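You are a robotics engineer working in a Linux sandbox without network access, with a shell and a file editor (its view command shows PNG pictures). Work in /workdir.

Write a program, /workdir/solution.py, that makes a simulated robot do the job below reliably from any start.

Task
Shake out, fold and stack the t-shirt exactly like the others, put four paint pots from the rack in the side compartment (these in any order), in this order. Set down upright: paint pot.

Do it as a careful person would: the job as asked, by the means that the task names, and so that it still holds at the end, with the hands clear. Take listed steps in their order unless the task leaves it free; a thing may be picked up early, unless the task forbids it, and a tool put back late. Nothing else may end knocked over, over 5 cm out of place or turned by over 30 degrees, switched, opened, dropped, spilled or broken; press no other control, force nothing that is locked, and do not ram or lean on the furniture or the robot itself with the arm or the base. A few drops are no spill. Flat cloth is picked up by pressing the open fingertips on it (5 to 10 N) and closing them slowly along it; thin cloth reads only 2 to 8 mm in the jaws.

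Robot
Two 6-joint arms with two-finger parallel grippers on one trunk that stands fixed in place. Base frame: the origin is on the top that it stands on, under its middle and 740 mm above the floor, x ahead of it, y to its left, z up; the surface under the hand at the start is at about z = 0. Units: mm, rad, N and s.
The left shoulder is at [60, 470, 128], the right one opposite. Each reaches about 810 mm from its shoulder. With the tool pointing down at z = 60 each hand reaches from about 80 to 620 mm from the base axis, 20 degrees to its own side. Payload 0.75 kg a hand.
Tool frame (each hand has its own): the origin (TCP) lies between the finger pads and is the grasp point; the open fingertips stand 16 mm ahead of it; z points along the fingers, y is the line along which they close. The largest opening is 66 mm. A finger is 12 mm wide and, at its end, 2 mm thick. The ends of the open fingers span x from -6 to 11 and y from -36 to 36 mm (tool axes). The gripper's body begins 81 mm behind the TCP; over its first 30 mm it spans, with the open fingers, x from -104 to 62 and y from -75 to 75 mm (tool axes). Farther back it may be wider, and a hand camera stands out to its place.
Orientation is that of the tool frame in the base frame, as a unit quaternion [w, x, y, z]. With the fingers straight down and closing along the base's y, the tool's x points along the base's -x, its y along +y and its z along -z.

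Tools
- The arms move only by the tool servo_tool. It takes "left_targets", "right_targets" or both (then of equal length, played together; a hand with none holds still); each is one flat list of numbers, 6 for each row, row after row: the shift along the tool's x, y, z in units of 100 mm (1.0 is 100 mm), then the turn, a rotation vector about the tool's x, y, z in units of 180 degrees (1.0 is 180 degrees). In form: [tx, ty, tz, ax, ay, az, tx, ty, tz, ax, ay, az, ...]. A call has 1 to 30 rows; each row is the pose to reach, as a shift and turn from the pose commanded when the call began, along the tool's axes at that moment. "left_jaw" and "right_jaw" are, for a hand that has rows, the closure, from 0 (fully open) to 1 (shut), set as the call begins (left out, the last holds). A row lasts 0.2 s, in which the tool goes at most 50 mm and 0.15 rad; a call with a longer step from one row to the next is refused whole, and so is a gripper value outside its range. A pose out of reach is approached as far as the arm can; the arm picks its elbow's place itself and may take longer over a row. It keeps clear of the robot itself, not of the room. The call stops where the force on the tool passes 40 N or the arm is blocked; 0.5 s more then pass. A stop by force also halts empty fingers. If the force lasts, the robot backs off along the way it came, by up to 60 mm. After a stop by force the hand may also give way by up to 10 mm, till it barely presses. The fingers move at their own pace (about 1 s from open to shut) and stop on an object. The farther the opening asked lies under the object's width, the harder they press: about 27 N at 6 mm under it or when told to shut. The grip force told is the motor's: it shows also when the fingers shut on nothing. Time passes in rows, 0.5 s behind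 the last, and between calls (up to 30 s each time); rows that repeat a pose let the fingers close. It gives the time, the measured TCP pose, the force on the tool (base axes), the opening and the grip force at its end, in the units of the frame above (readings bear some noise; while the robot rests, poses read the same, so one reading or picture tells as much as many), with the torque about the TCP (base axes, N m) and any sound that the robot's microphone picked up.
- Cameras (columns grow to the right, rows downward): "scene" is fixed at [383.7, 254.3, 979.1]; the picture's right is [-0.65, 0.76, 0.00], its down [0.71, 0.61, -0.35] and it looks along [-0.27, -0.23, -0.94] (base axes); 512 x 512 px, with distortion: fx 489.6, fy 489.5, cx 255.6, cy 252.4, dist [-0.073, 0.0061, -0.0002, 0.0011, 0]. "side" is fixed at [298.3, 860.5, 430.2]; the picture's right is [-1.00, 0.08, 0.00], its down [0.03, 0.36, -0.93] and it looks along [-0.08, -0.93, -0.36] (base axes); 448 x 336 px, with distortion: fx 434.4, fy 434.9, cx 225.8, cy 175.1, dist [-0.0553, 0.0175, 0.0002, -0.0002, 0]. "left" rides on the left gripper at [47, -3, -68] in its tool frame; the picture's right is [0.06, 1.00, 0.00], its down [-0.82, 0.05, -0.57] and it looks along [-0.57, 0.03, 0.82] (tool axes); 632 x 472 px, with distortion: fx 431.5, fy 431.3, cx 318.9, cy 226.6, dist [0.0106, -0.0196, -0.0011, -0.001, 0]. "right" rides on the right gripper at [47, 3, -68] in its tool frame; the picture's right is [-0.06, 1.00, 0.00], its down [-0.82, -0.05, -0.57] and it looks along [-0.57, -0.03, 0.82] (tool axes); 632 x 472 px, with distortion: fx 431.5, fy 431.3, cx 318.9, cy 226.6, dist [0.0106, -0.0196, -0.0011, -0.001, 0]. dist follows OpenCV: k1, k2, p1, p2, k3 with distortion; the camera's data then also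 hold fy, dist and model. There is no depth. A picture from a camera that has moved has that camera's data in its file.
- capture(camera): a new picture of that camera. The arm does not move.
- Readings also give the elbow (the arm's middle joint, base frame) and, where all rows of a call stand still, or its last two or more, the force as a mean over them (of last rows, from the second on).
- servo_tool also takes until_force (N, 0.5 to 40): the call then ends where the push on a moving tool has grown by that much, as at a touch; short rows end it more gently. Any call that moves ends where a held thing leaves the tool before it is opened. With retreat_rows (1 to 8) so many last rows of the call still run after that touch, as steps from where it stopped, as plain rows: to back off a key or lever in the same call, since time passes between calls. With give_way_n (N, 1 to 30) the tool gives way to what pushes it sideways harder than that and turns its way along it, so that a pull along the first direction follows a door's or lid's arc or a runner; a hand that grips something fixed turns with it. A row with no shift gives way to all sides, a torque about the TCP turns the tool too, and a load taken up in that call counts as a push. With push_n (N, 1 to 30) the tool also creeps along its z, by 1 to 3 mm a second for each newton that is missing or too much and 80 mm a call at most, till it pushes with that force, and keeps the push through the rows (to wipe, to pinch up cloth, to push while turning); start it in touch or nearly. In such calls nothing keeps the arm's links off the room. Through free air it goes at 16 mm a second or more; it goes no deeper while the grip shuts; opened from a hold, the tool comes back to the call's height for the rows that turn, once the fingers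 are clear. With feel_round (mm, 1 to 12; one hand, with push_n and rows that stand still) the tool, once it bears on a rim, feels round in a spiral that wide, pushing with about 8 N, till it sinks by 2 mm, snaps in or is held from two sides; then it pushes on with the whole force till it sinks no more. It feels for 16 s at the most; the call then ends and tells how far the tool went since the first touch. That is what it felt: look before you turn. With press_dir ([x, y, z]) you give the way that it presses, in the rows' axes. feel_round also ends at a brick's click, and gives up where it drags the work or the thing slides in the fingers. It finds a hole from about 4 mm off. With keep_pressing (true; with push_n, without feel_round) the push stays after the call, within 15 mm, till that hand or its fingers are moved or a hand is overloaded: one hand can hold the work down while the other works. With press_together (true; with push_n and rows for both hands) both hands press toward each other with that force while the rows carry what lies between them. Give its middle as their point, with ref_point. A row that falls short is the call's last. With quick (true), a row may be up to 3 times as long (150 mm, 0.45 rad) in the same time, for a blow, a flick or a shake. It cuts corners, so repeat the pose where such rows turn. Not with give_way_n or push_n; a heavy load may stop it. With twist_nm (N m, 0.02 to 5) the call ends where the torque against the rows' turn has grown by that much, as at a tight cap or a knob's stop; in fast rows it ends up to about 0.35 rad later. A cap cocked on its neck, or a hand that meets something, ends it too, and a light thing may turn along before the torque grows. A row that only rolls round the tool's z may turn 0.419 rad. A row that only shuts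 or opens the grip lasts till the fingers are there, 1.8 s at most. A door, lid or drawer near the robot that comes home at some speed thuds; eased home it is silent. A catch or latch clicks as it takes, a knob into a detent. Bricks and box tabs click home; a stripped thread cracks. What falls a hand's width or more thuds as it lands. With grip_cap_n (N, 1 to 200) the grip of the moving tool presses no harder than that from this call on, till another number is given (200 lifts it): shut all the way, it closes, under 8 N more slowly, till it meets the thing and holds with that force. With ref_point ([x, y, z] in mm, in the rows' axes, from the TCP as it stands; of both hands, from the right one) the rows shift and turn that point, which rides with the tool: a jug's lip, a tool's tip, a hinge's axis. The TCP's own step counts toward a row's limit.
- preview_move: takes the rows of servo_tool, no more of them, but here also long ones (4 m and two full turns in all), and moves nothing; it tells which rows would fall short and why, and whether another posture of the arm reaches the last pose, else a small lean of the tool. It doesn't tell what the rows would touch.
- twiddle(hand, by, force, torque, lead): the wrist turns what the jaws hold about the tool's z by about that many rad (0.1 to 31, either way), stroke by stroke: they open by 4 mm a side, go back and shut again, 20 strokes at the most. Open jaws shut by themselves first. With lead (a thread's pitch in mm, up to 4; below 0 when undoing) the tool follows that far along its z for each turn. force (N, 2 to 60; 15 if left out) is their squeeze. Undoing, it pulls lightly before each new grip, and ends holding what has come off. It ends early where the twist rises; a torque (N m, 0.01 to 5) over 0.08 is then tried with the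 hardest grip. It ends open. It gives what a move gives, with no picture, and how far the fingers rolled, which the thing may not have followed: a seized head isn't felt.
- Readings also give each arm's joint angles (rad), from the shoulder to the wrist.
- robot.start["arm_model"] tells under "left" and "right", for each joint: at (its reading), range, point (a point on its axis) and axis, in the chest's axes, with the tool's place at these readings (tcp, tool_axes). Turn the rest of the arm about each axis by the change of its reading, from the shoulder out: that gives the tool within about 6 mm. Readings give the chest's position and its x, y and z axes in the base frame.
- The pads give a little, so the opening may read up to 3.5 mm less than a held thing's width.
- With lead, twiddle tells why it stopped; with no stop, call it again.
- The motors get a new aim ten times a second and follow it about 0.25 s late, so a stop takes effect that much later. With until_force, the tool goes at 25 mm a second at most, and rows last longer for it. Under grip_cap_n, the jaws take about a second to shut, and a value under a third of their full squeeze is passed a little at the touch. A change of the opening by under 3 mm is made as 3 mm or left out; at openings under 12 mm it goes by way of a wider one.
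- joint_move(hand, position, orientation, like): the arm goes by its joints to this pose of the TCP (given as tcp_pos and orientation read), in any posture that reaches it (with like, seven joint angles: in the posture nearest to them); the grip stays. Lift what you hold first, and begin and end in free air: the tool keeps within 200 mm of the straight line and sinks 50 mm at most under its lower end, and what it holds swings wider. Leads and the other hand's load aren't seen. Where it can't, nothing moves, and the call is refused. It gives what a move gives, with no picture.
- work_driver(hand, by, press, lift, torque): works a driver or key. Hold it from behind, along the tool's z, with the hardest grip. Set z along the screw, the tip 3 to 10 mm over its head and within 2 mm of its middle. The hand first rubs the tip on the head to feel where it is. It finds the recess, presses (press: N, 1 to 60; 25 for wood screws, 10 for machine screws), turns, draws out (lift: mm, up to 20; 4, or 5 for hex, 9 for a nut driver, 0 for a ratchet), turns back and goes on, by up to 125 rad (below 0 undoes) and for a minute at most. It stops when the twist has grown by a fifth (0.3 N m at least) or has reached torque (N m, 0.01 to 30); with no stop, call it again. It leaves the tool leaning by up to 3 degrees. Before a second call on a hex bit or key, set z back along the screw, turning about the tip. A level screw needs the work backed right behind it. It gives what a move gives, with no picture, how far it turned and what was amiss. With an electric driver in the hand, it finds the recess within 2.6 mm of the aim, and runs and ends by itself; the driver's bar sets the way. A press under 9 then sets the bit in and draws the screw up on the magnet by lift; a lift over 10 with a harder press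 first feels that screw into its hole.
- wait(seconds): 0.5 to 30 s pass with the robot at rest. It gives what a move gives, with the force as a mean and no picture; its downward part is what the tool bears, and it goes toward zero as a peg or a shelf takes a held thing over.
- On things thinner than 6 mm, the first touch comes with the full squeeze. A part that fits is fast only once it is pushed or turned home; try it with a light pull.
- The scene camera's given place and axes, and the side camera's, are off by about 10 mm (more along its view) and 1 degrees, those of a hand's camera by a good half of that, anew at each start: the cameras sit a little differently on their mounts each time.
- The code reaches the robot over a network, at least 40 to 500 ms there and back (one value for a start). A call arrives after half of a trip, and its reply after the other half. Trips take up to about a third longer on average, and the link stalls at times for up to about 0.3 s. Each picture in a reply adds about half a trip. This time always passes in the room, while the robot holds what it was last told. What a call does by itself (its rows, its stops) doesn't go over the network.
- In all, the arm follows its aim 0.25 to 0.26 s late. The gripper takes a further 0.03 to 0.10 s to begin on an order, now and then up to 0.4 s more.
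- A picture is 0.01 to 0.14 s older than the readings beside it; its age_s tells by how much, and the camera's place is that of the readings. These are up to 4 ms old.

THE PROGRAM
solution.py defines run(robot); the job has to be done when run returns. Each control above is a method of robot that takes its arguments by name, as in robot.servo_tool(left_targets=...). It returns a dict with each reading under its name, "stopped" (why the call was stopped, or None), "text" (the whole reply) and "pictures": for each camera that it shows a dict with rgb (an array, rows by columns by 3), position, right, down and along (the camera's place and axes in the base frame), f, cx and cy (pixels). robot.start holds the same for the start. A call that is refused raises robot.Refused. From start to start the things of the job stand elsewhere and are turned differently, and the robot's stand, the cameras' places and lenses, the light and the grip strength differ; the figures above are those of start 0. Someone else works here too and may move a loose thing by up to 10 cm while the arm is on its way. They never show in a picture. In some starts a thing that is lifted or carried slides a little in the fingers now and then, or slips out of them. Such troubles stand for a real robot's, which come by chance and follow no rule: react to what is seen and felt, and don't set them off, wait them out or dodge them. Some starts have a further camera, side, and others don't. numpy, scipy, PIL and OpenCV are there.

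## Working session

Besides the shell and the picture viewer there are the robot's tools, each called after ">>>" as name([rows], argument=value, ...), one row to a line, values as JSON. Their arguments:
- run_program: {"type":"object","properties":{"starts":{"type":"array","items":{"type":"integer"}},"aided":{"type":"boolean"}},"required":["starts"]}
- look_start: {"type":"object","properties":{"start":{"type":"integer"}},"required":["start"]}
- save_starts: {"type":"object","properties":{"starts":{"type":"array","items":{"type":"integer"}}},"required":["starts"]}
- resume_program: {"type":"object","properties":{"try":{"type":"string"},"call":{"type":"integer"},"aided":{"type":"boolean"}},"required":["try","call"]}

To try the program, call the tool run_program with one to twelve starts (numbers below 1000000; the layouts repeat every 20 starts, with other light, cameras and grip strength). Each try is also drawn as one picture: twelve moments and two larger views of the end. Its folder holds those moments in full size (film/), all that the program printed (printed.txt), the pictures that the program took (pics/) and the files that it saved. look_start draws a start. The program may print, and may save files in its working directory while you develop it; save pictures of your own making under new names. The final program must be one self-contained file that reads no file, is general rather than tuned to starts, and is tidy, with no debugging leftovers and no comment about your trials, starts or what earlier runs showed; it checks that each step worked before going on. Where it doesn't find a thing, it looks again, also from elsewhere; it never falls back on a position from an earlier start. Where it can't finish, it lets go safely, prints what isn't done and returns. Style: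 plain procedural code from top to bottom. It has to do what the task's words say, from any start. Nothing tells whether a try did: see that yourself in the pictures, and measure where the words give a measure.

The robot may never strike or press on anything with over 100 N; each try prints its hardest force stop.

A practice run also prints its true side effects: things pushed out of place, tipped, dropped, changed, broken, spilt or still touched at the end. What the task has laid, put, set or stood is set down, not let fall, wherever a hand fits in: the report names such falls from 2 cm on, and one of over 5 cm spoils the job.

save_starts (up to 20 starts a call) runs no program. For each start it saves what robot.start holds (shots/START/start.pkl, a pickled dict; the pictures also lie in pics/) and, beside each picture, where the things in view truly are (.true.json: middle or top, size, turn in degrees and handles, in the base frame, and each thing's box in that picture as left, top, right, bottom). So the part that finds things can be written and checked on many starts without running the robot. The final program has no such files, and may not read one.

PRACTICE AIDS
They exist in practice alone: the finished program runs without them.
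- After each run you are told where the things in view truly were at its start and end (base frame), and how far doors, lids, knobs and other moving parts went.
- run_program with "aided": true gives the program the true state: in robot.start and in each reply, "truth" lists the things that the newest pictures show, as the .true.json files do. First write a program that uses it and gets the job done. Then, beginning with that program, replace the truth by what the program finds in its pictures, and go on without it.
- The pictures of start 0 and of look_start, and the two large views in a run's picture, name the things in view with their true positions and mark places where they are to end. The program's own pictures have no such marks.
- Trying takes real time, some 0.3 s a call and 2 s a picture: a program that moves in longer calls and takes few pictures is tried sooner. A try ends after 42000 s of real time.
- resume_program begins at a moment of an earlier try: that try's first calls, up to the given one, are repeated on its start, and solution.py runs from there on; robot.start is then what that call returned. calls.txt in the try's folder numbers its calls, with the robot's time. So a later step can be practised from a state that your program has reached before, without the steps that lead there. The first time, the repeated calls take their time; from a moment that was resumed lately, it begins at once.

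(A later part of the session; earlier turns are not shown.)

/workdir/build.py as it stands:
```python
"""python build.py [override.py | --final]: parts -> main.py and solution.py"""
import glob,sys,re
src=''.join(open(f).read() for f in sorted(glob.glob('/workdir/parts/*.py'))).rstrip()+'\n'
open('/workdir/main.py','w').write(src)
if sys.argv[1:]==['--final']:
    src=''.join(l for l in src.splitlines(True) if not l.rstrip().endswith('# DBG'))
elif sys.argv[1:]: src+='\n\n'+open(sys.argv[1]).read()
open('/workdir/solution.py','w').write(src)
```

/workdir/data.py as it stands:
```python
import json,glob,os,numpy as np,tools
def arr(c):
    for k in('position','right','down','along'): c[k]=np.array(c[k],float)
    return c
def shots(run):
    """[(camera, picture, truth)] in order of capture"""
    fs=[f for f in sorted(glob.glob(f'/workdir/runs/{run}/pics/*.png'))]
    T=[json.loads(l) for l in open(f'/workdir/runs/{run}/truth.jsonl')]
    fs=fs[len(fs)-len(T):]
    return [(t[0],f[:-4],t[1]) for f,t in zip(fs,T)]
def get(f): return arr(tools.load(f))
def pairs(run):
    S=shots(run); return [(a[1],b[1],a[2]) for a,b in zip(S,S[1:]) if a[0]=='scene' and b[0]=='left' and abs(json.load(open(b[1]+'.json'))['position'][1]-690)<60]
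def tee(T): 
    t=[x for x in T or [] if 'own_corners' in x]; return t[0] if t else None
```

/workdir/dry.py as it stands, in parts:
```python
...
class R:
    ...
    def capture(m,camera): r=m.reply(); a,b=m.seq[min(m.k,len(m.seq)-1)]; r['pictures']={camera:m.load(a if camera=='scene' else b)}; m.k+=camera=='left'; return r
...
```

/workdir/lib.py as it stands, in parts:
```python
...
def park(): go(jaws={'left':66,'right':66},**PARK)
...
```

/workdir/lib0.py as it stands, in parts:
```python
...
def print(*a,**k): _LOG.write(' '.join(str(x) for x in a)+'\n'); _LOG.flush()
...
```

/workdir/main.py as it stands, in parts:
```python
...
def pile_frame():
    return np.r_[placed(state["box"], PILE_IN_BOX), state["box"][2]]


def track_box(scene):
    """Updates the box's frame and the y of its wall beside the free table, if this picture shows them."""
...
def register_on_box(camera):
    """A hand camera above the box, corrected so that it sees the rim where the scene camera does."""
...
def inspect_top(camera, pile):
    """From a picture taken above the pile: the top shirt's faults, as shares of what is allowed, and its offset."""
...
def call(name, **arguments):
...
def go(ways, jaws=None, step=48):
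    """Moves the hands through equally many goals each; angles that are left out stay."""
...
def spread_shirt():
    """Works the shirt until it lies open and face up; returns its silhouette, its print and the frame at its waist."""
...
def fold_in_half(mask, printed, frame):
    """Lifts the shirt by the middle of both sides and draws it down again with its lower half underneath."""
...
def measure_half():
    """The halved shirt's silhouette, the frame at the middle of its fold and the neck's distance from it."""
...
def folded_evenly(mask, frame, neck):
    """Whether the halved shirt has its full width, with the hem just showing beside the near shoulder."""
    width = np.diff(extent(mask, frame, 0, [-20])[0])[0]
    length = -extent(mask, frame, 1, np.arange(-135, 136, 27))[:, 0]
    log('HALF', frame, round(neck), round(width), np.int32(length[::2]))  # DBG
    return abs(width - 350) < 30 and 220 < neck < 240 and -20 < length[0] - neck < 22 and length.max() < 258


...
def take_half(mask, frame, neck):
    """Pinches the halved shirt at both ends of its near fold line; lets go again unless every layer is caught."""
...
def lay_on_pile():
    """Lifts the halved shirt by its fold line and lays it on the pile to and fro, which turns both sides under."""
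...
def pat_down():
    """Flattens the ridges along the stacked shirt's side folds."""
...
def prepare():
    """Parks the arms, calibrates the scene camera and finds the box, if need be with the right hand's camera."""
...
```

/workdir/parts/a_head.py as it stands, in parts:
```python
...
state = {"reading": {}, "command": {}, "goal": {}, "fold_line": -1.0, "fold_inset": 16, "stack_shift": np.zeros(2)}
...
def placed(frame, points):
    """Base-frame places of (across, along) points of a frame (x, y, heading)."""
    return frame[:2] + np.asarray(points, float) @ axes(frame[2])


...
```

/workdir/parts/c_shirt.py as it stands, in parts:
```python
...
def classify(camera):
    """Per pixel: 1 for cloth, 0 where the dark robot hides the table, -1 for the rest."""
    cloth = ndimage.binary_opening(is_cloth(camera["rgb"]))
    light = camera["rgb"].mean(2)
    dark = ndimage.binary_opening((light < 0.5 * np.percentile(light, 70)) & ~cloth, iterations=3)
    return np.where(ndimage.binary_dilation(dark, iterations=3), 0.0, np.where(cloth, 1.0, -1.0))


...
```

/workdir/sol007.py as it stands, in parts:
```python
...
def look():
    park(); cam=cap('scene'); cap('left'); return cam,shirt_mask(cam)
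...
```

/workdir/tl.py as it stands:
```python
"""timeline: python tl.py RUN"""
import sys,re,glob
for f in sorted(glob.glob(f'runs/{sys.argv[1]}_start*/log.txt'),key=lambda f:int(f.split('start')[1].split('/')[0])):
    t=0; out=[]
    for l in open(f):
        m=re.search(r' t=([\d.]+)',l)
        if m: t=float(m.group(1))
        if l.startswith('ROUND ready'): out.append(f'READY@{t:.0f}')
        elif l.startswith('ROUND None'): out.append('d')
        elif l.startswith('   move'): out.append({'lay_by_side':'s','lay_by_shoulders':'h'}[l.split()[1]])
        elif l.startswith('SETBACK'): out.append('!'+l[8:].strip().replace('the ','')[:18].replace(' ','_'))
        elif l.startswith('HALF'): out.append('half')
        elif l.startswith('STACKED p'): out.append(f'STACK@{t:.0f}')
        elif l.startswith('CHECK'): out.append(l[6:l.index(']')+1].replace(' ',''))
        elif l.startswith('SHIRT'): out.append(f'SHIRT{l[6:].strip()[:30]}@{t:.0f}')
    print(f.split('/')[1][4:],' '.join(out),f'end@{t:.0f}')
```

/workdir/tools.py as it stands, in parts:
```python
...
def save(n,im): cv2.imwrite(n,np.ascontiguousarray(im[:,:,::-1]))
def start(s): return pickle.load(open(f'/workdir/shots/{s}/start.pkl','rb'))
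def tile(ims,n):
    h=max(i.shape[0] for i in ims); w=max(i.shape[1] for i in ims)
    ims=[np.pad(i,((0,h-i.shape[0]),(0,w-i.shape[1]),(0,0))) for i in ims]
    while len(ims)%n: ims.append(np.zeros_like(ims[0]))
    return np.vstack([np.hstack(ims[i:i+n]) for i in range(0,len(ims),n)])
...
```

View /workdir/v/a.png

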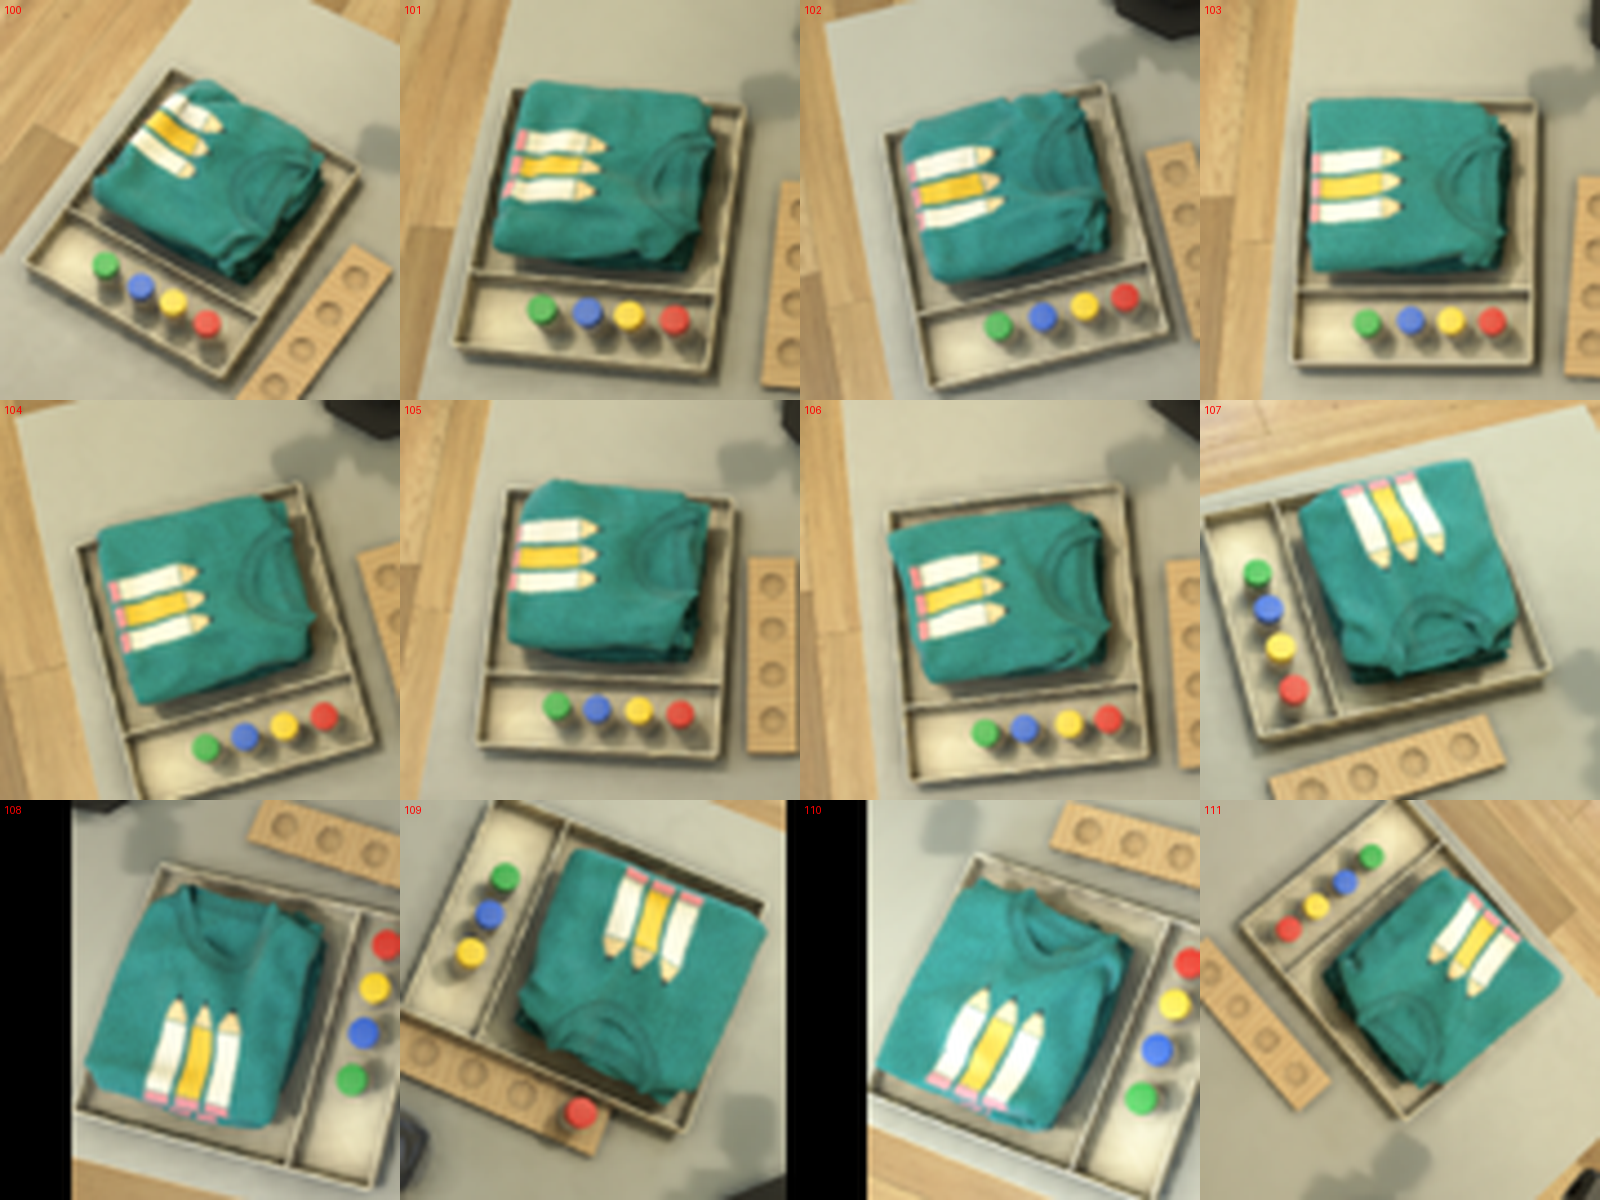

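```bash
cd /workdir && diff <(grep -v '# DBG$' runs/037_start80/solution.py) solution.py | grep -v '^---' | cut -c1-150 | awk 'NR<=400' | grep -vE 'pot|Trying again|^[0-9]' | head -150; python tl.py 037; cat o_dev.py; cat dbg.py
```

```text
> from itertools import product
> # What the steps share: the last readings, each hand's commanded pose and goal, the corrections (mm) that a fold
> # which came out badly leaves for the next one, and later the cameras' mounting errors and the box's frame.
> def brightness(camera):
>     return np.log(camera["rgb"].mean(2) + 10)
> 
> 
<     light = np.log(camera["rgb"].astype(float).mean(2) + 10)
>     light = brightness(camera)
<     return ndimage.binary_fill_holes(mask | (hull & (CELL * ndimage.distance_transform_edt(~middle) < 42) & middle.any()))
>     near = CELL * ndimage.distance_transform_edt(~middle) < 42
>     return ndimage.binary_fill_holes(mask | (hull & near & middle.any()))
<     fits = {name: match(mask, known, SHAPES[name][0], range(angle - 25, angle + 26, 5)) for name, angle in expected.items()}
>     fits = {name: match(mask, known, SHAPES[name][0], range(angle - 25, angle + 26, 5))
>             for name, angle in expected.items()}
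<     return (name, fits[name][1]) if fits[name][0] > SHAPES[name][1] else (None, None)
>     fit, frame = fits[name]
>     return (name, frame) if fit > SHAPES[name][1] and abs(frame[2] - expected[name]) < 35 else (None, None)
> COMPARTMENT, COMPARTMENT_HALF = np.array([-125.25, 0]), np.array([45.75, 146.0])
< def rim_steps(camera, light, frame):
> RIM_LINES = rim_lines()
> 
> 
> def rim_steps(camera, light, frame, lines=RIM_LINES):
<     points, inward = RIM_LINES
<     inner, on, outer = sample(camera, light, at_height(placed(frame, [points + k * inward for k in (4, 0, -4)]), BOX_RIM))
>     points, inward = lines
>     points = at_height(placed(frame, [points + k * inward for k in (4, 0, -4)]), BOX_RIM)
>     inner, on, outer = sample(camera, light, points)
< RIM_LINES = rim_lines()
> def bare_light(camera):
>     """A picture's brightness, left out where cloth or the robot is seen."""
>     return np.where(ndimage.binary_dilation(classify(camera) >= 0), np.nan, brightness(camera))
<     light = np.log(camera["rgb"].mean(2) + 10)
>     light = brightness(camera)
<     light = np.log(camera["rgb"].mean(2) + 10)
<     light[ndimage.binary_dilation(classify(camera) >= 0, iterations=1)] = np.nan
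>     light = bare_light(camera)
<     fix = max((improved(np.r_[0, 0, rise, 0, 0, turn]) for rise in range(-30, 31, 6) for turn in turns[1::13]), key=quality)
>     guesses = [np.r_[0, 0, rise, 0, 0, turn] for rise in range(-30, 31, 6) for turn in turns[1::13]]
>     fix = max(map(improved, guesses), key=quality)
> def compartment_offset(camera, box, slot):
>     """How far across from its expected place a hand camera above a slot sees the side compartment, or None."""
>     light = bare_light(camera)
>     walls = np.array([[side * COMPARTMENT_HALF[0], along] for side in (-1, 1) for along in range(-60, 11, 5)])
> 
>     def quality(trial):
>         shift, turn, rise = trial
>         frame = np.r_[placed(box, COMPARTMENT + [shift, slot]), box[2] + turn]
>         steps = rim_steps(corrected(camera, np.r_[0, 0, rise, 0, 0, 0]), light, frame, (walls, np.array([1, 0])))
>         return np.nan_to_num(np.clip(steps, -0.1, 0.12)).mean()
> 
>     best = max(product(range(-20, 21), np.arange(-9, 10, 1.5), range(-12, 13, 3)), key=quality)
>     return best[0] if quality(best) > 0.035 else None
> 
> 
< def calibrate_hand(camera, tcp, turn):
> def calibrate_hand(camera, place, turn):
<         corners = tcp + np.array([[5, 34 * side, 16], [-4.5, 33 * side, 16]]) @ turn.T
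>         corners = place + np.array([[5, 34 * side, 16], [-4.5, 33 * side, 16]]) @ turn.T
<             extent = finger @ outward
>             reach = finger @ outward
<             pixels.append(finger[extent > extent.max() - 0.8].mean(0))
>             pixels.append(finger[reach > reach.max() - 0.8].mean(0))
<                 paths[hand].append((place + shift * (1 - share), turn @ Rotation.from_rotvec(swing * (1 - share)).as_matrix()))
>                 left_over = Rotation.from_rotvec(swing * (1 - share)).as_matrix()
>                 paths[hand].append((place + shift * (1 - share), turn @ left_over))
<                (*place[:2], place[2] + 70, *angles[hand]), place + [0, 0, 22]] for hand, place in places.items()}, widths)
>                (*place[:2], place[2] + 70, *angles[hand]), place + [0, 0, 22]]
>         for hand, place in places.items()}, widths)
<                 inward = SHOULDER[keeper][:2] + toward(azimuth(keeper, (x, y))) * np.clip(radius(keeper, (x, y)), 300, 600)
>                 reach = np.clip(radius(keeper, (x, y)), 300, 600)
>                 inward = SHOULDER[keeper][:2] + reach * toward(azimuth(keeper, (x, y)))
<             continue
<         if pinches:
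>         if pinches and np.linalg.norm(np.subtract(pinches["left"], pinches["right"])[:2]) > 200:
<             last_hold = None
>             last_hold, lays = None, lays + 1
< PATS = [(-80, -75), (-80, 85), (-80, 0), (78, -50), (78, 55)]
> PATS = [(-80, -75), (-80, 85), (-80, 0), (78, -50), (78, 55), (86, 5)]
<     """Looks down on the stacked shirt and aims the next attempt by it; its worst fault, as a share of what is allowed."""
>     """Looks down on the stacked shirt and aims the next attempt by it; its worst fault as a share of the limit."""
< COMPARTMENT, COMPARTMENT_HALF = np.array([-127.0, 0]), np.array([42.0, 144])
> 
> 
>     return 25 < opening("right") < 38
<     for depth in (GRASP_DEPTH, GRASP_DEPTH, GRASP_DEPTH, None):
>     for last_look in (False, False, False, True):
<         if depth is None or np.all(np.abs(miss) < [3, 3, 6]):
>         if last_look or np.all(np.abs(miss) < [3, 3, 6]):
<     if not 25 < opening("right") < 38:
<     x, y, z = state["goal"]["right"][:3]
<     clear = np.array([x, y]) + 4 * toward(azimuth("right", (x, y)))
<     if opening("right") < 25:
> def over_slot(slot, height):
>     box = state["box"]
<     score, across = rim_score(hand_view()), axes(box[2])[0]
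<     shift = max(range(-20, 21), key=lambda shift: score(box + np.r_[shift * across, 0]))
>     return compartment_offset(hand_view(), box, slot)
> 
> 
>     home, (x, y, z, yaw, _) = tcp("right"), state["goal"]["right"]
>     clear = np.array([x, y]) + 4 * toward(azimuth("right", (x, y)))
>     try:
>         go({"right": [(*clear, z + 20), (*clear, CARRY_HEIGHT)]})
>         shift = over_slot(slot, height)
>         if shift is None:
>             go({"right": [(*state["goal"]["right"][:2], 160), (x, y, 160), PARK["right"]]})
>             track_box(look("scene"))
>             go({"right": [(x, y, 160, yaw)]})
>             shift = over_slot(slot, height)
>     except Setback:
>             go({"right": [(*state["goal"]["right"][:2], 160), (x, y, 160, yaw), (x, y, z + 40)]})
>         raise
> 
> 
>     track_box(scene)
>     pile = pile_frame()
< 
< 
< TIME_ALLOWED, TIME_PER_FOLD = 1150, 400
< _untidiness = untidiness
< def untidiness():
<     value = _untidiness()
<     log('UNTIDY', value, state['stack_shift'])
<     return 9 if state['reading']['clock'] < 560 else value
>     if undone:
>         print("Not done:", "; ".join(undone))
>     else:
start80 d d d s h s h READY@285 half STACK@402 [0.26,0.29,0.02,0.02,0.32,0.4] d d h s h READY@656 half STACK@775 [0.44,0.46,0.16,0.12,0.36,0.38] SHIRT[]@775 end@869
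start81 d d s h READY@159 half READY@230 half STACK@347 [0.28,0.52,0.46,0.57,0.18,0.44] d d d d d s h READY@714 half STACK@835 [0.4,0.13,0.28,0.37,0.04,0.42] SHIRT[]@835 end@932
start82 d d s !a_pose_was_out_of_ s !a_pose_was_out_of_ s !a_pose_was_out_of_ s !a_pose_was_out_of_ s !a_pose_was_out_of_ s !a_pose_was_out_of_ s !a_pose_was_out_of_ d s h s h s h READY@519 half READY@594 half STACK@713 [0.54,0.04,0.51,0.17,0.12,0.47] SHIRT[]@713 end@812
start83 d d h s h s h READY@299 half STACK@429 [0.75,0.82,0.55,0.2,0.01,0.39] d h READY@598 half STACK@731 [0.39,0.85,0.48,0.51,0.01,6.15] d d d s h READY@1029 half STACK@1164 [0.94,0.23,0.09,0.17,0.12,0.33] SHIRT[]@1164 end@1283
start84 d d d s h s h s h !stopped_in_row_1_( d d d d s h s s h READY@792 half STACK@925 [0.38,0.12,0.42,0.21,0.25,0.41] SHIRT[]@925 end@1040
start85 d d d h s h READY@264 half STACK@393 [0.71,0.17,0.42,0.06,0.21,0.32] d d s d d h s h s s h READY@949 half !fingers_missed_a_l READY@1072 half STACK@1202 [0.83,0.45,0.57,0.36,0.35,0.36] SHIRT[]@1202 end@1310
start86 d d s h READY@162 half READY@236 half STACK@348 [0.33,0.29,0.57,0.11,0.23,0.31] d d d h READY@584 half READY@668 half STACK@781 [0.4,0.19,0.25,0.31,0.15,0.29] SHIRT[]@781 end@885
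start87 d d d d d d d d d d h READY@523 half STACK@633 [0.53,0.14,0.51,0.51,0.07,0.33] SHIRT[]@633 end@724
start88 d d d d d d d h s s s s h READY@545 half STACK@654 [0.68,0.31,0.8,0.57,0.21,0.37] SHIRT[]@654 end@740
start89 d d s h READY@192 half STACK@322 [0.47,0.45,0.41,0.16,0.07,0.3] d d d d s h !stopped_in_row_1_( d s h READY@815 half STACK@946 [0.4,0.73,0.37,0.2,0.27,0.33] SHIRT[]@946 end@1074
start90 d d d s h READY@212 half STACK@332 [0.52,0.23,0.09,0.17,0.01,0.43] d h READY@466 half STACK@583 [0.54,0.75,0.21,0.19,0.13,0.32] SHIRT[]@583 end@680
start91 d d h READY@121 half STACK@258 [0.44,0.36,0.42,0.87,0.25,0.42] d s h READY@423 half STACK@535 [0.7,0.2,0.74,0.69,0.28,0.35] d h READY@655 half STACK@770 [0.94,0.08,0.44,0.14,0.34,0.36] SHIRT[]@770 end@863
TIME_ALLOWED, TIME_PER_FOLD = 1150, 400
_untidiness = untidiness
def untidiness():
    value = _untidiness()
    log('UNTIDY', value, state['stack_shift'])
    return 9 if state['reading']['clock'] < 560 else value
"""development logging only"""
import numpy as np, json, os, time, pickle
np.set_printoptions(precision=1,suppress=True,linewidth=200,legacy='1.25')
_LOG=open('log.txt','a'); N=[0]; T=[time.time()]
def log(*a): _LOG.write(' '.join(str(np.round(x,2)) if isinstance(x,float) else str(x) for x in a)+'\n'); _LOG.flush()
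def startno(): return int(os.getcwd().split('start')[-1].split('_')[0])
def runno(): return int(os.path.basename(os.getcwd()).split('_')[0])
def called(state,name,arguments,r):
    N[0]+=1; dt=time.time()-T[0]; T[0]=time.time()
    if name=='capture':
        c=arguments['camera']; t=[x for x in r.get('truth') or [] if 'own_corners' in x]
        log(f'#{N[0]} cap',c,*[f"TRUE {np.int32(x['own_corners']).tolist()} {np.int32(x['neck']).tolist()} {x['lies_open']} {x['top_z']}" for x in t])
        with open('truth.jsonl','a') as f: f.write(json.dumps([c,r.get('truth'),N[0]])+'\n')
        return
    s=f"#{N[0]}[{dt:.0f}s] {name[:5]} t={r['clock']:.1f} {(r['stopped'] or '')[:90]}"
    for h in('left','right'):
        p=np.array(r[h+'_tcp_pos']); s+=f" | {h[0]} {np.round(p).astype(int)} e={np.round(p-state['goal'][h][:3]).astype(int)} F={np.int32(r[h+'_contact_force'])} w={r[h+'_gripper_width']}"
    log(s)
    with open('text.txt','a') as f: f.write(f'#{N[0]} '+r['text']+'\n')
def first_scene(robot):
    if robot.start['clock']==0: return robot.start['pictures']['scene']
    import glob,data; return data.get(sorted(glob.glob(f'/workdir/runs/*_start{startno()}/pics/000_scene.png'))[0][:-4])
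```

```bash
cd /workdir
cat > probe.py <<'EOF'
def run(robot):
    for camera in ("scene", "right", "left"):
        reply = robot.capture(camera=camera)
    print({k: v for k, v in robot.start.items() if k.endswith(("tcp_pos", "force", "width")) or k == "clock"})
EOF
cp probe.py solution.py
```

```text
(no output)
```

>>> resume_program(try="040_start109", call=492, aided=true)

```text
start 109: the program ran to its end; ended at 906 s after 3 calls; force stops 0; side effects: none; picture: runs/041_start109/film.png
truly, at the start (base frame, mm): teal t-shirt middle [321.0, 333.0, 30.0], its own corners (two of the hem, then the upper outer ends) [[308.0, 254.0, 2.0], [351.0, 325.0, 5.0], [407.0, 330.0, 1.0], [238.0, 270.0, 1.0]], the middle of its top edge [336.0, 433.0, 9.0], 17% lying open; paint pot middle [154.0, -110.0, 30.0], turned 91.0 degrees; side compartment top [355.0, 2.0, 4.0], turned 91.0 degrees; paint pot middle [155.0, -170.0, 30.0], turned 91.0 degrees; paint pot middle [153.0, 10.0, 30.0], turned 91.0 degrees; paint pot middle [153.0, -50.0, 30.0], turned 91.0 degrees; folded t-shirt middle [363.0, -169.0, 35.0], turned 92.0 degrees; gift box middle [358.0, -123.0, 15.0], turned 91.0 degrees; folded t-shirt middle [356.0, -173.0, 14.0], turned 91.0 degrees; rack middle [154.0, -80.0, 5.0], turned 91.0 degrees
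truly, at the end (base frame, mm): teal t-shirt middle [429.0, 334.0, 0.0], its own corners (two of the hem, then the upper outer ends) [[216.0, 515.0, 2.0], [184.0, 189.0, 16.0], [514.0, 139.0, 35.0], [565.0, 579.0, -1.0]], the middle of its top edge [562.0, 314.0, -73.0], 80% lying open; paint pot middle [150.0, -111.0, 30.0], turned 93.0 degrees; side compartment top [323.0, 14.0, 4.0], turned 97.0 degrees; paint pot middle [153.0, -171.0, 30.0], turned 94.0 degrees; paint pot middle [143.0, 9.0, 30.0], turned 93.0 degrees; paint pot middle [146.0, -51.0, 30.0], turned 93.0 degrees; folded t-shirt middle [347.0, -156.0, 35.0], turned 97.0 degrees; folded t-shirt middle [337.0, -164.0, 14.0], turned 96.0 degrees; gift box middle [337.0, -110.0, 15.0], turned 97.0 degrees
{'clock': 905.8, 'left_tcp_pos': [404.4, 661.1, 334.7], 'left_contact_force': [-1.5, -1.6, -6.4], 'left_gripper_width': 65.6, 'left_grasp_force': 0.1, 'right_tcp_pos': [281.6, -428.7, 279.1], 'right_contact_force': [5.8, 2.4, 3.3], 'right_gripper_width': 65.7, 'right_grasp_force': 0.0}
```

```bash
cd /workdir && ls runs | tail -3; ls runs/041_start109 runs/041_start109/film; ls runs/041_start109/pics | grep png | tr '\n' ' '; cat solution.py | head; tail -3 runs/041_start109/calls.txt
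```

```text
040_start110
040_start111
041_start109
runs/041_start109:
calls.txt
film
film.png
pics
printed.txt
solution.py

runs/041_start109/film:
00_0s.png
01_38s.png
02_76s.png
03_117s.png
04_166s.png
05_235s.png
06_295s.png
07_410s.png
08_567s.png
09_703s.png
10_831s.png
11_906s.png
547_left.png 548_scene.png 549_right.png 550_left.png def run(robot):
    for camera in ("scene", "right", "left"):
        reply = robot.capture(camera=camera)
    print({k: v for k, v in robot.start.items() if k.endswith(("tcp_pos", "force", "width")) or k == "clock"})
493 906.1 s capture
494 906.2 s capture
495 906.4 s capture
```

```bash
cd /workdir && python - <<'EOF'
from PIL import Image, ImageDraw
import glob
F=sorted(glob.glob('runs/041_start109/film/*.png'))
print(Image.open(F[0]).size)
W=Image.new('RGB',(3*512,4*340))
for i,f in enumerate(F):
    im=Image.open(f).convert('RGB').crop((0,0,512,340)); d=ImageDraw.Draw(im); d.text((4,4),f.split('/')[-1],fill=(255,0,0))
    W.paste(im,(512*(i%3),340*(i//3)))
W.save('v/a.png')
EOF
```

```text
(640, 400)
```

View /workdir/v/a.png

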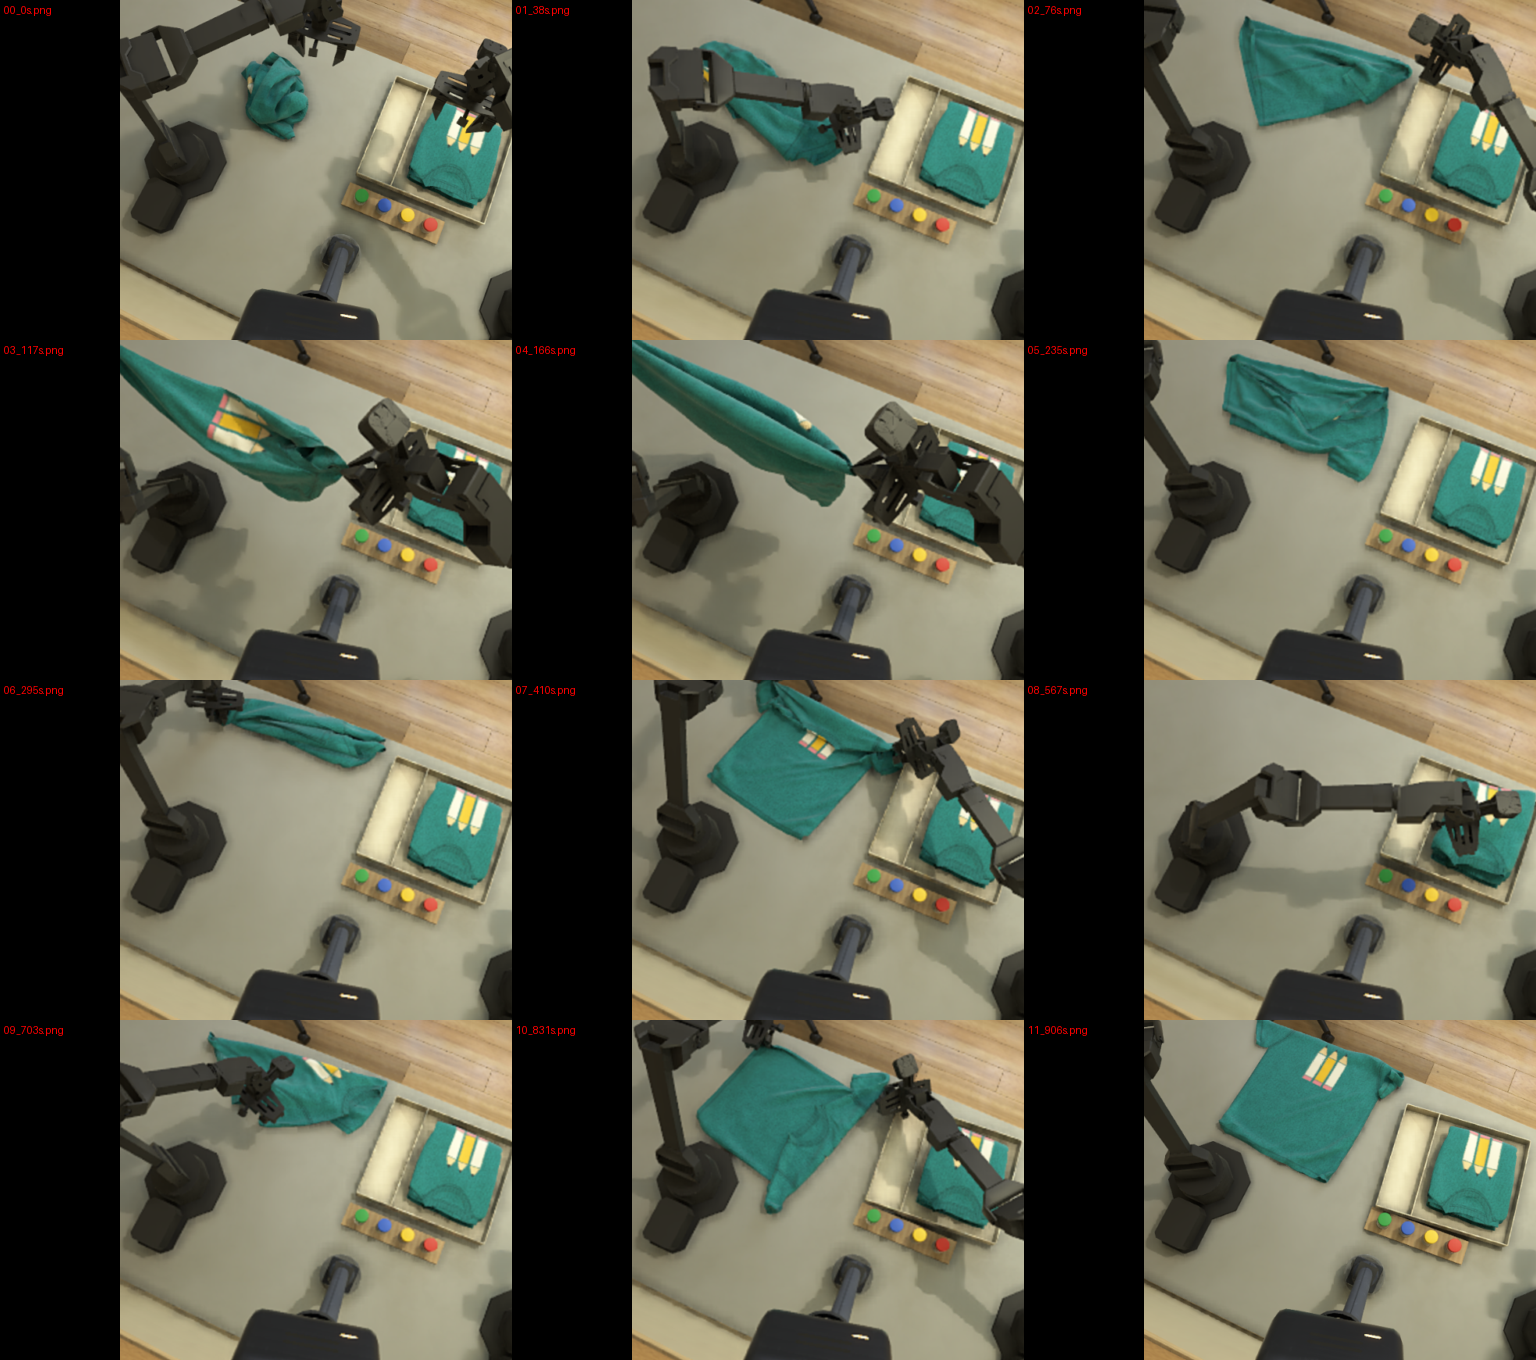

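```bash
cd /workdir && cat > o_watch.py <<'EOF'
def peek(tag):
    for camera in ("scene", "side"):
        if camera == "scene" or state.get("has_side"):
            reply = call("capture", camera=camera)
            log('PEEK', tag, camera, [(np.int32(x['centre'][:2]).tolist(), x['yaw']) for x in reply.get('truth') or [] if x['name'] == 'gift box'])
_carry = carry
def carry(*stations, step=48):
    if stations[0][0] == 555:
        a, b, c = np.array(stations)
        for station in (a, (a + b) / 2, b, (b + c) / 2, c):
            _carry(station, step=step); peek('drag')
    else:
        _carry(*stations, step=step); peek('carry')
def top_look(tag):
    pile = pile_frame()
    go({"right": [(*placed(pile, [-5, 6]), 415, pile[2] - 90, -33)]})
    log('TOP', tag); inspect_top(register_on_box(look("right")), pile); park(); peek(tag)
def run(robot):
    global PATS
    state["robot"] = robot
    state["reading"].update(robot.start)
    try:
        robot.capture(camera="side"); state["has_side"] = True
    except Exception:
        pass
    prepare()
    fold_in_half(*spread_shirt())
    half = measure_half(); peek('half')
    if folded_evenly(*half) and take_half(*half):
        peek('taken'); lay_on_pile(); peek('laid')
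        track_box(look("scene")); top_look('unpatted')
        pats = PATS
        PATS = pats[:5]; pat_down(); top_look('five')
        PATS = pats[5:]; pat_down(); top_look('six')
EOF
python build.py o_watch.py
```

```text
(no output)
```

>>> resume_program(try="040_start109", call=492, aided=true)

```text
start 109: the program ran to its end; ended at 1090 s after 139 calls; force stops 0; side effects: none; picture: runs/042_start109/film.png
truly, at the start (base frame, mm): teal t-shirt middle [321.0, 333.0, 30.0], its own corners (two of the hem, then the upper outer ends) [[308.0, 254.0, 2.0], [351.0, 325.0, 5.0], [407.0, 330.0, 1.0], [238.0, 270.0, 1.0]], the middle of its top edge [336.0, 433.0, 9.0], 17% lying open; paint pot middle [154.0, -110.0, 30.0], turned 91.0 degrees; side compartment top [355.0, 2.0, 4.0], turned 91.0 degrees; paint pot middle [155.0, -170.0, 30.0], turned 91.0 degrees; paint pot middle [153.0, 10.0, 30.0], turned 91.0 degrees; paint pot middle [153.0, -50.0, 30.0], turned 91.0 degrees; folded t-shirt middle [363.0, -169.0, 35.0], turned 92.0 degrees; gift box middle [358.0, -123.0, 15.0], turned 91.0 degrees; folded t-shirt middle [356.0, -173.0, 14.0], turned 91.0 degrees; rack middle [154.0, -80.0, 5.0], turned 91.0 degrees
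truly, at the end (base frame, mm): teal t-shirt middle [356.0, -166.0, 55.0], its own corners (two of the hem, then the upper outer ends) [[245.0, -201.0, 47.0], [223.0, -97.0, 50.0], [347.0, -190.0, 53.0], [348.0, -155.0, 47.0]], the middle of its top edge [250.0, -173.0, 51.0], 30% lying open; paint pot middle [150.0, -111.0, 30.0], turned 93.0 degrees; side compartment top [325.0, 13.0, 4.0], turned 96.0 degrees; paint pot middle [153.0, -171.0, 30.0], turned 94.0 degrees; paint pot middle [143.0, 9.0, 30.0], turned 93.0 degrees; paint pot middle [146.0, -51.0, 30.0], turned 93.0 degrees; folded t-shirt middle [348.0, -157.0, 35.0], turned 97.0 degrees; folded t-shirt middle [339.0, -165.0, 14.0], turned 96.0 degrees; gift box middle [339.0, -111.0, 15.0], turned 96.0 degrees
```

```bash
cd /workdir; grep -E "PEEK|CHECK|TOP|HALF|hold|ROUND|BOX" runs/042_start109/log.txt | cut -c1-200; ls runs/042_start109/pics | grep png | tr '\n' ' '
```

```text
BOX [ 339.6 -107.6    7.1] pile [ 349.4 -157.8    4.6] wall 74.43 0.08
BOX [ 340.  -107.6    7. ] pile [ 349.7 -157.8    3.8] wall 74.35 0.08
ROUND ready [426.5 332.2 175.4] area 136884.0 print 10216.0
  F hold [426.5 332.2 175.4] [415.  176.3] [440.  488.8] 737 [-1.0]
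PEEK carry scene [([339, -111], 96.0)]
PEEK carry side [([339, -111], 96.0)]
PEEK carry scene [([339, -111], 96.0)]
PEEK carry side [([339, -111], 96.0)]
PEEK drag scene [([339, -111], 96.0)]
PEEK drag side [([339, -111], 96.0)]
PEEK drag scene [([339, -111], 96.0)]
PEEK drag side [([339, -111], 96.0)]
PEEK drag scene [([339, -111], 96.0)]
PEEK drag side [([339, -111], 96.0)]
PEEK drag scene [([339, -111], 96.0)]
PEEK drag side [([339, -111], 96.0)]
PEEK drag scene [([339, -111], 96.0)]
PEEK drag side [([339, -111], 96.0)]
BOX [ 341.2 -110.2    6.7] pile [ 350.7 -158.4    4.2] wall 71.26 0.08
PEEK half scene [([339, -111], 96.0)]
PEEK half side [([339, -111], 96.0)]
HALF [201.9 310.2 173.3] 229 357 [237 239 240 240 240 238]
  P hold -239 42 4.7 4.8 [208.  222.9] [402.2 185. ] 178 175
PEEK taken scene [([339, -111], 96.0)]
PEEK taken side [([339, -111], 96.0)]
PEEK carry scene []
PEEK carry side []
PEEK carry scene []
PEEK carry side []
PEEK carry scene [([339, -112], 96.0)]
PEEK carry side [([339, -112], 96.0)]
PEEK carry scene [([339, -112], 96.0)]
PEEK carry side [([339, -112], 96.0)]
PEEK carry scene [([339, -112], 96.0)]
PEEK carry side [([339, -112], 96.0)]
PEEK laid scene [([339, -112], 96.0)]
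PEEK laid side [([339, -112], 96.0)]
BOX [ 341.6 -110.1    6.2] pile [ 352.  -162.9    4.8] wall 70.65 0.07
TOP unpatted
CHECK [1.14, 0.58, 0.07, 0.11, 0.21, 0.3] out [6 7] [20 -4] tips 8 mid -2 slant -0.02 offset [ 8.1 -3.8] (9.0, array([1.2, 1.6, 3. ]), 0.094)
PEEK unpatted scene [([339, -112], 96.0)]
PEEK unpatted side [([339, -112], 96.0)]
TOP five
CHECK [1.12, 0.48, 8.16, 9.57, 5.53, 0.36] out [ 5 -4] [ 20 -43] tips 6 mid 12 slant 1.91 offset [  8.9 -19.8] (9.0, array([1.2, 1.8, 2.9]), 0.098)
PEEK five scene [([339, -111], 96.0)]
PEEK five side [([339, -111], 96.0)]
TOP six
CHECK [1.33, 0.38, 8.06, 9.53, 5.56, 0.37] out [ 5 -1] [ 23 -45] tips 3 mid 14 slant 1.91 offset [ 10.3 -22.1] (12.0, array([1. , 1.9, 2.6]), 0.107)
PEEK six scene [([339, -111], 96.0)]
PEEK six side [([339, -111], 96.0)]
548_left.png 549_side.png 552_scene.png 553_scene.png 554_scene.png 555_left.png 558_scene.png 576_scene.png 577_side.png 580_scene.png 581_side.png 583_scene.png 584_side.png 586_scene.png 587_side.png 589_scene.png 590_side.png 592_scene.png 593_side.png 595_scene.png 596_side.png 602_scene.png 603_left.png 604_scene.png 605_side.png 607_scene.png 612_scene.png 613_side.png 615_scene.png 616_side.png 619_scene.png 620_side.png 622_scene.png 623_side.png 625_scene.png 626_side.png 628_scene.png 629_side.png 635_scene.png 636_side.png 637_scene.png 639_right.png 643_scene.png 644_side.png 671_right.png 675_scene.png 676_side.png 682_right.png 686_scene.png 687_side.png 
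```

```bash
cd /workdir && python - <<'EOF'
import numpy as np,cv2,main as M
from data import get
from tools import tile,save
ims=[];ims2=[]
for n in (639,671,682):
    c=get(f'runs/042_start109/pics/{n}_right'); ims.append(cv2.resize(c['rgb'],None,fx=.8,fy=.8))
    L=M.classify(c); ims2.append(cv2.resize(np.dstack([((L+1)*127).astype(np.uint8)]*3),None,fx=.8,fy=.8)); print(c['position'],c['along'])
save('v/a.png',tile(ims+ims2,3))
ims=[get(f'runs/042_start109/pics/{n}_side')['rgb'] for n in (581,584,587,590,593,596)]
ims+=[cv2.resize(get(f'runs/042_start109/pics/{n}_scene')['rgb'][0:240,150:470],(448,336)) for n in (583,586,589)]
save('v/b.png',tile(ims,3))
EOF
```

```text
[ 360.2 -151.1  502.1] [-0. -0. -1.]
[ 364.3 -147.6  495.8] [-0. -0. -1.]
[ 365.5 -147.6  494.5] [-0. -0. -1.]
```

View /workdir/v/a.png

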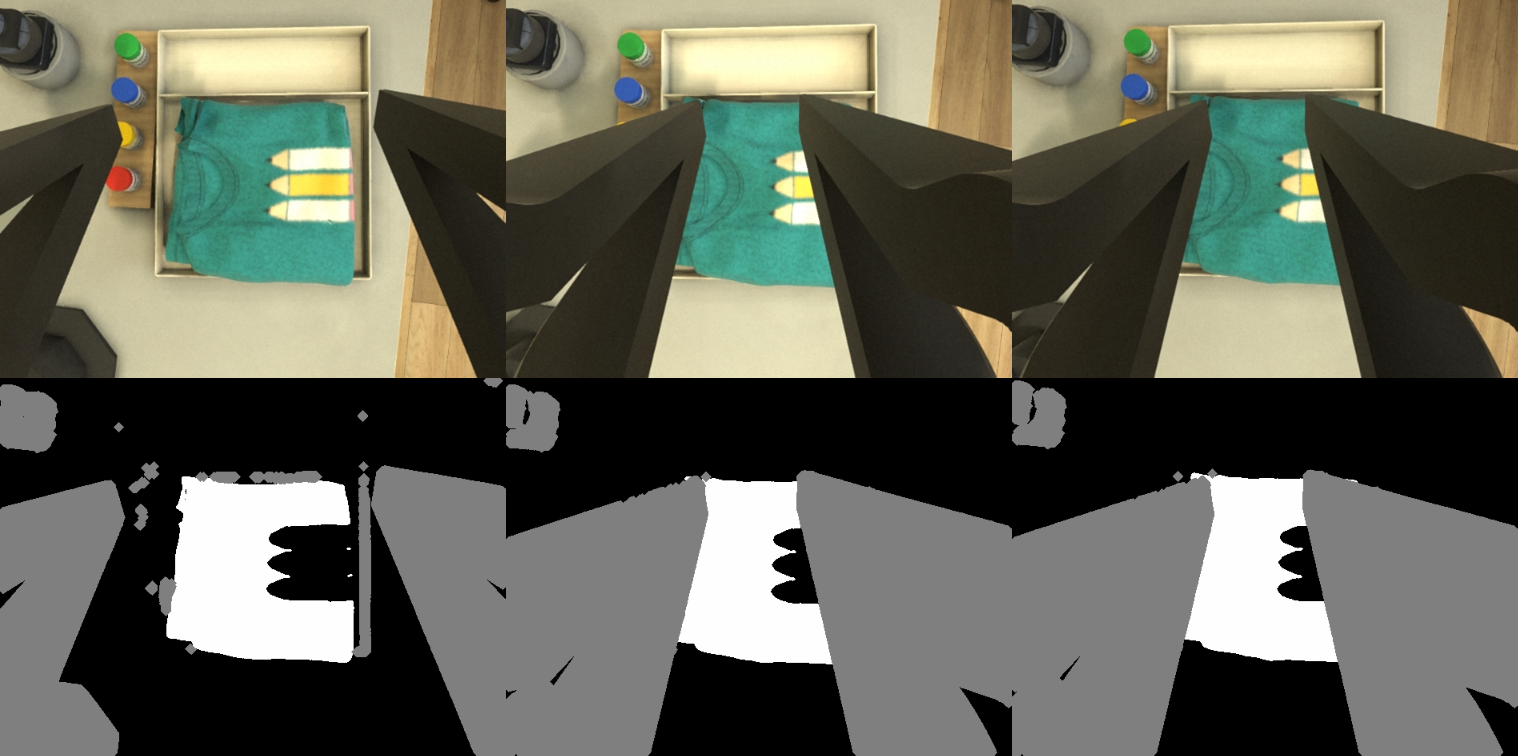

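View /workdir/v/b.png

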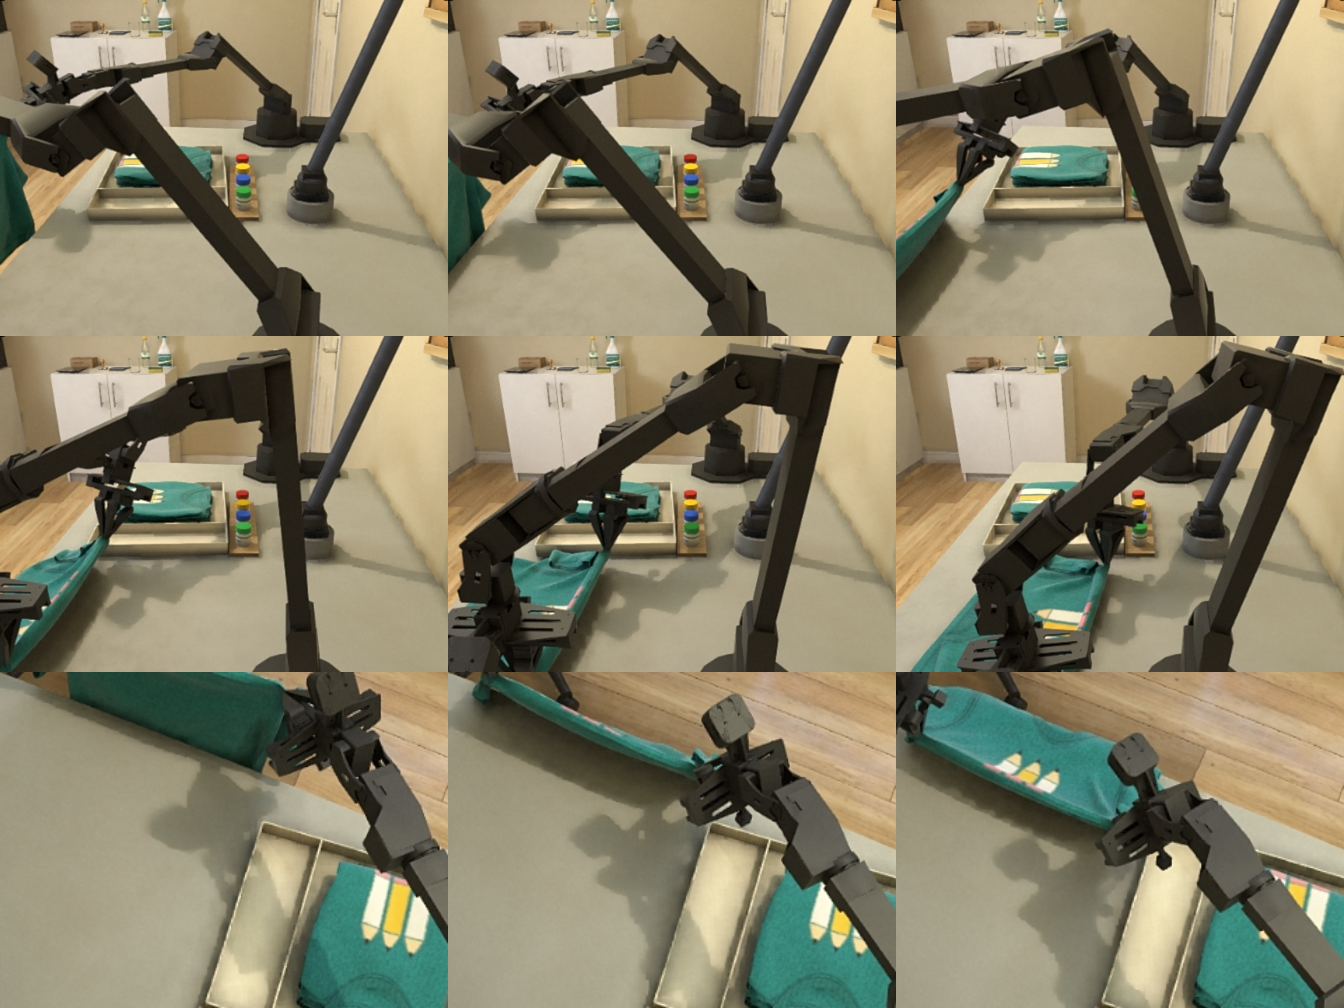

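```bash
cd /workdir && cat > probe.py <<'EOF'
def run(robot):
    for camera in ("scene", "side", "right"):
        reply = robot.capture(camera=camera)
    print({k: v for k, v in robot.start.items() if k.endswith(("tcp_pos", "contact_force", "width"))})
EOF
cp probe.py solution.py
```

```text
(no output)
```

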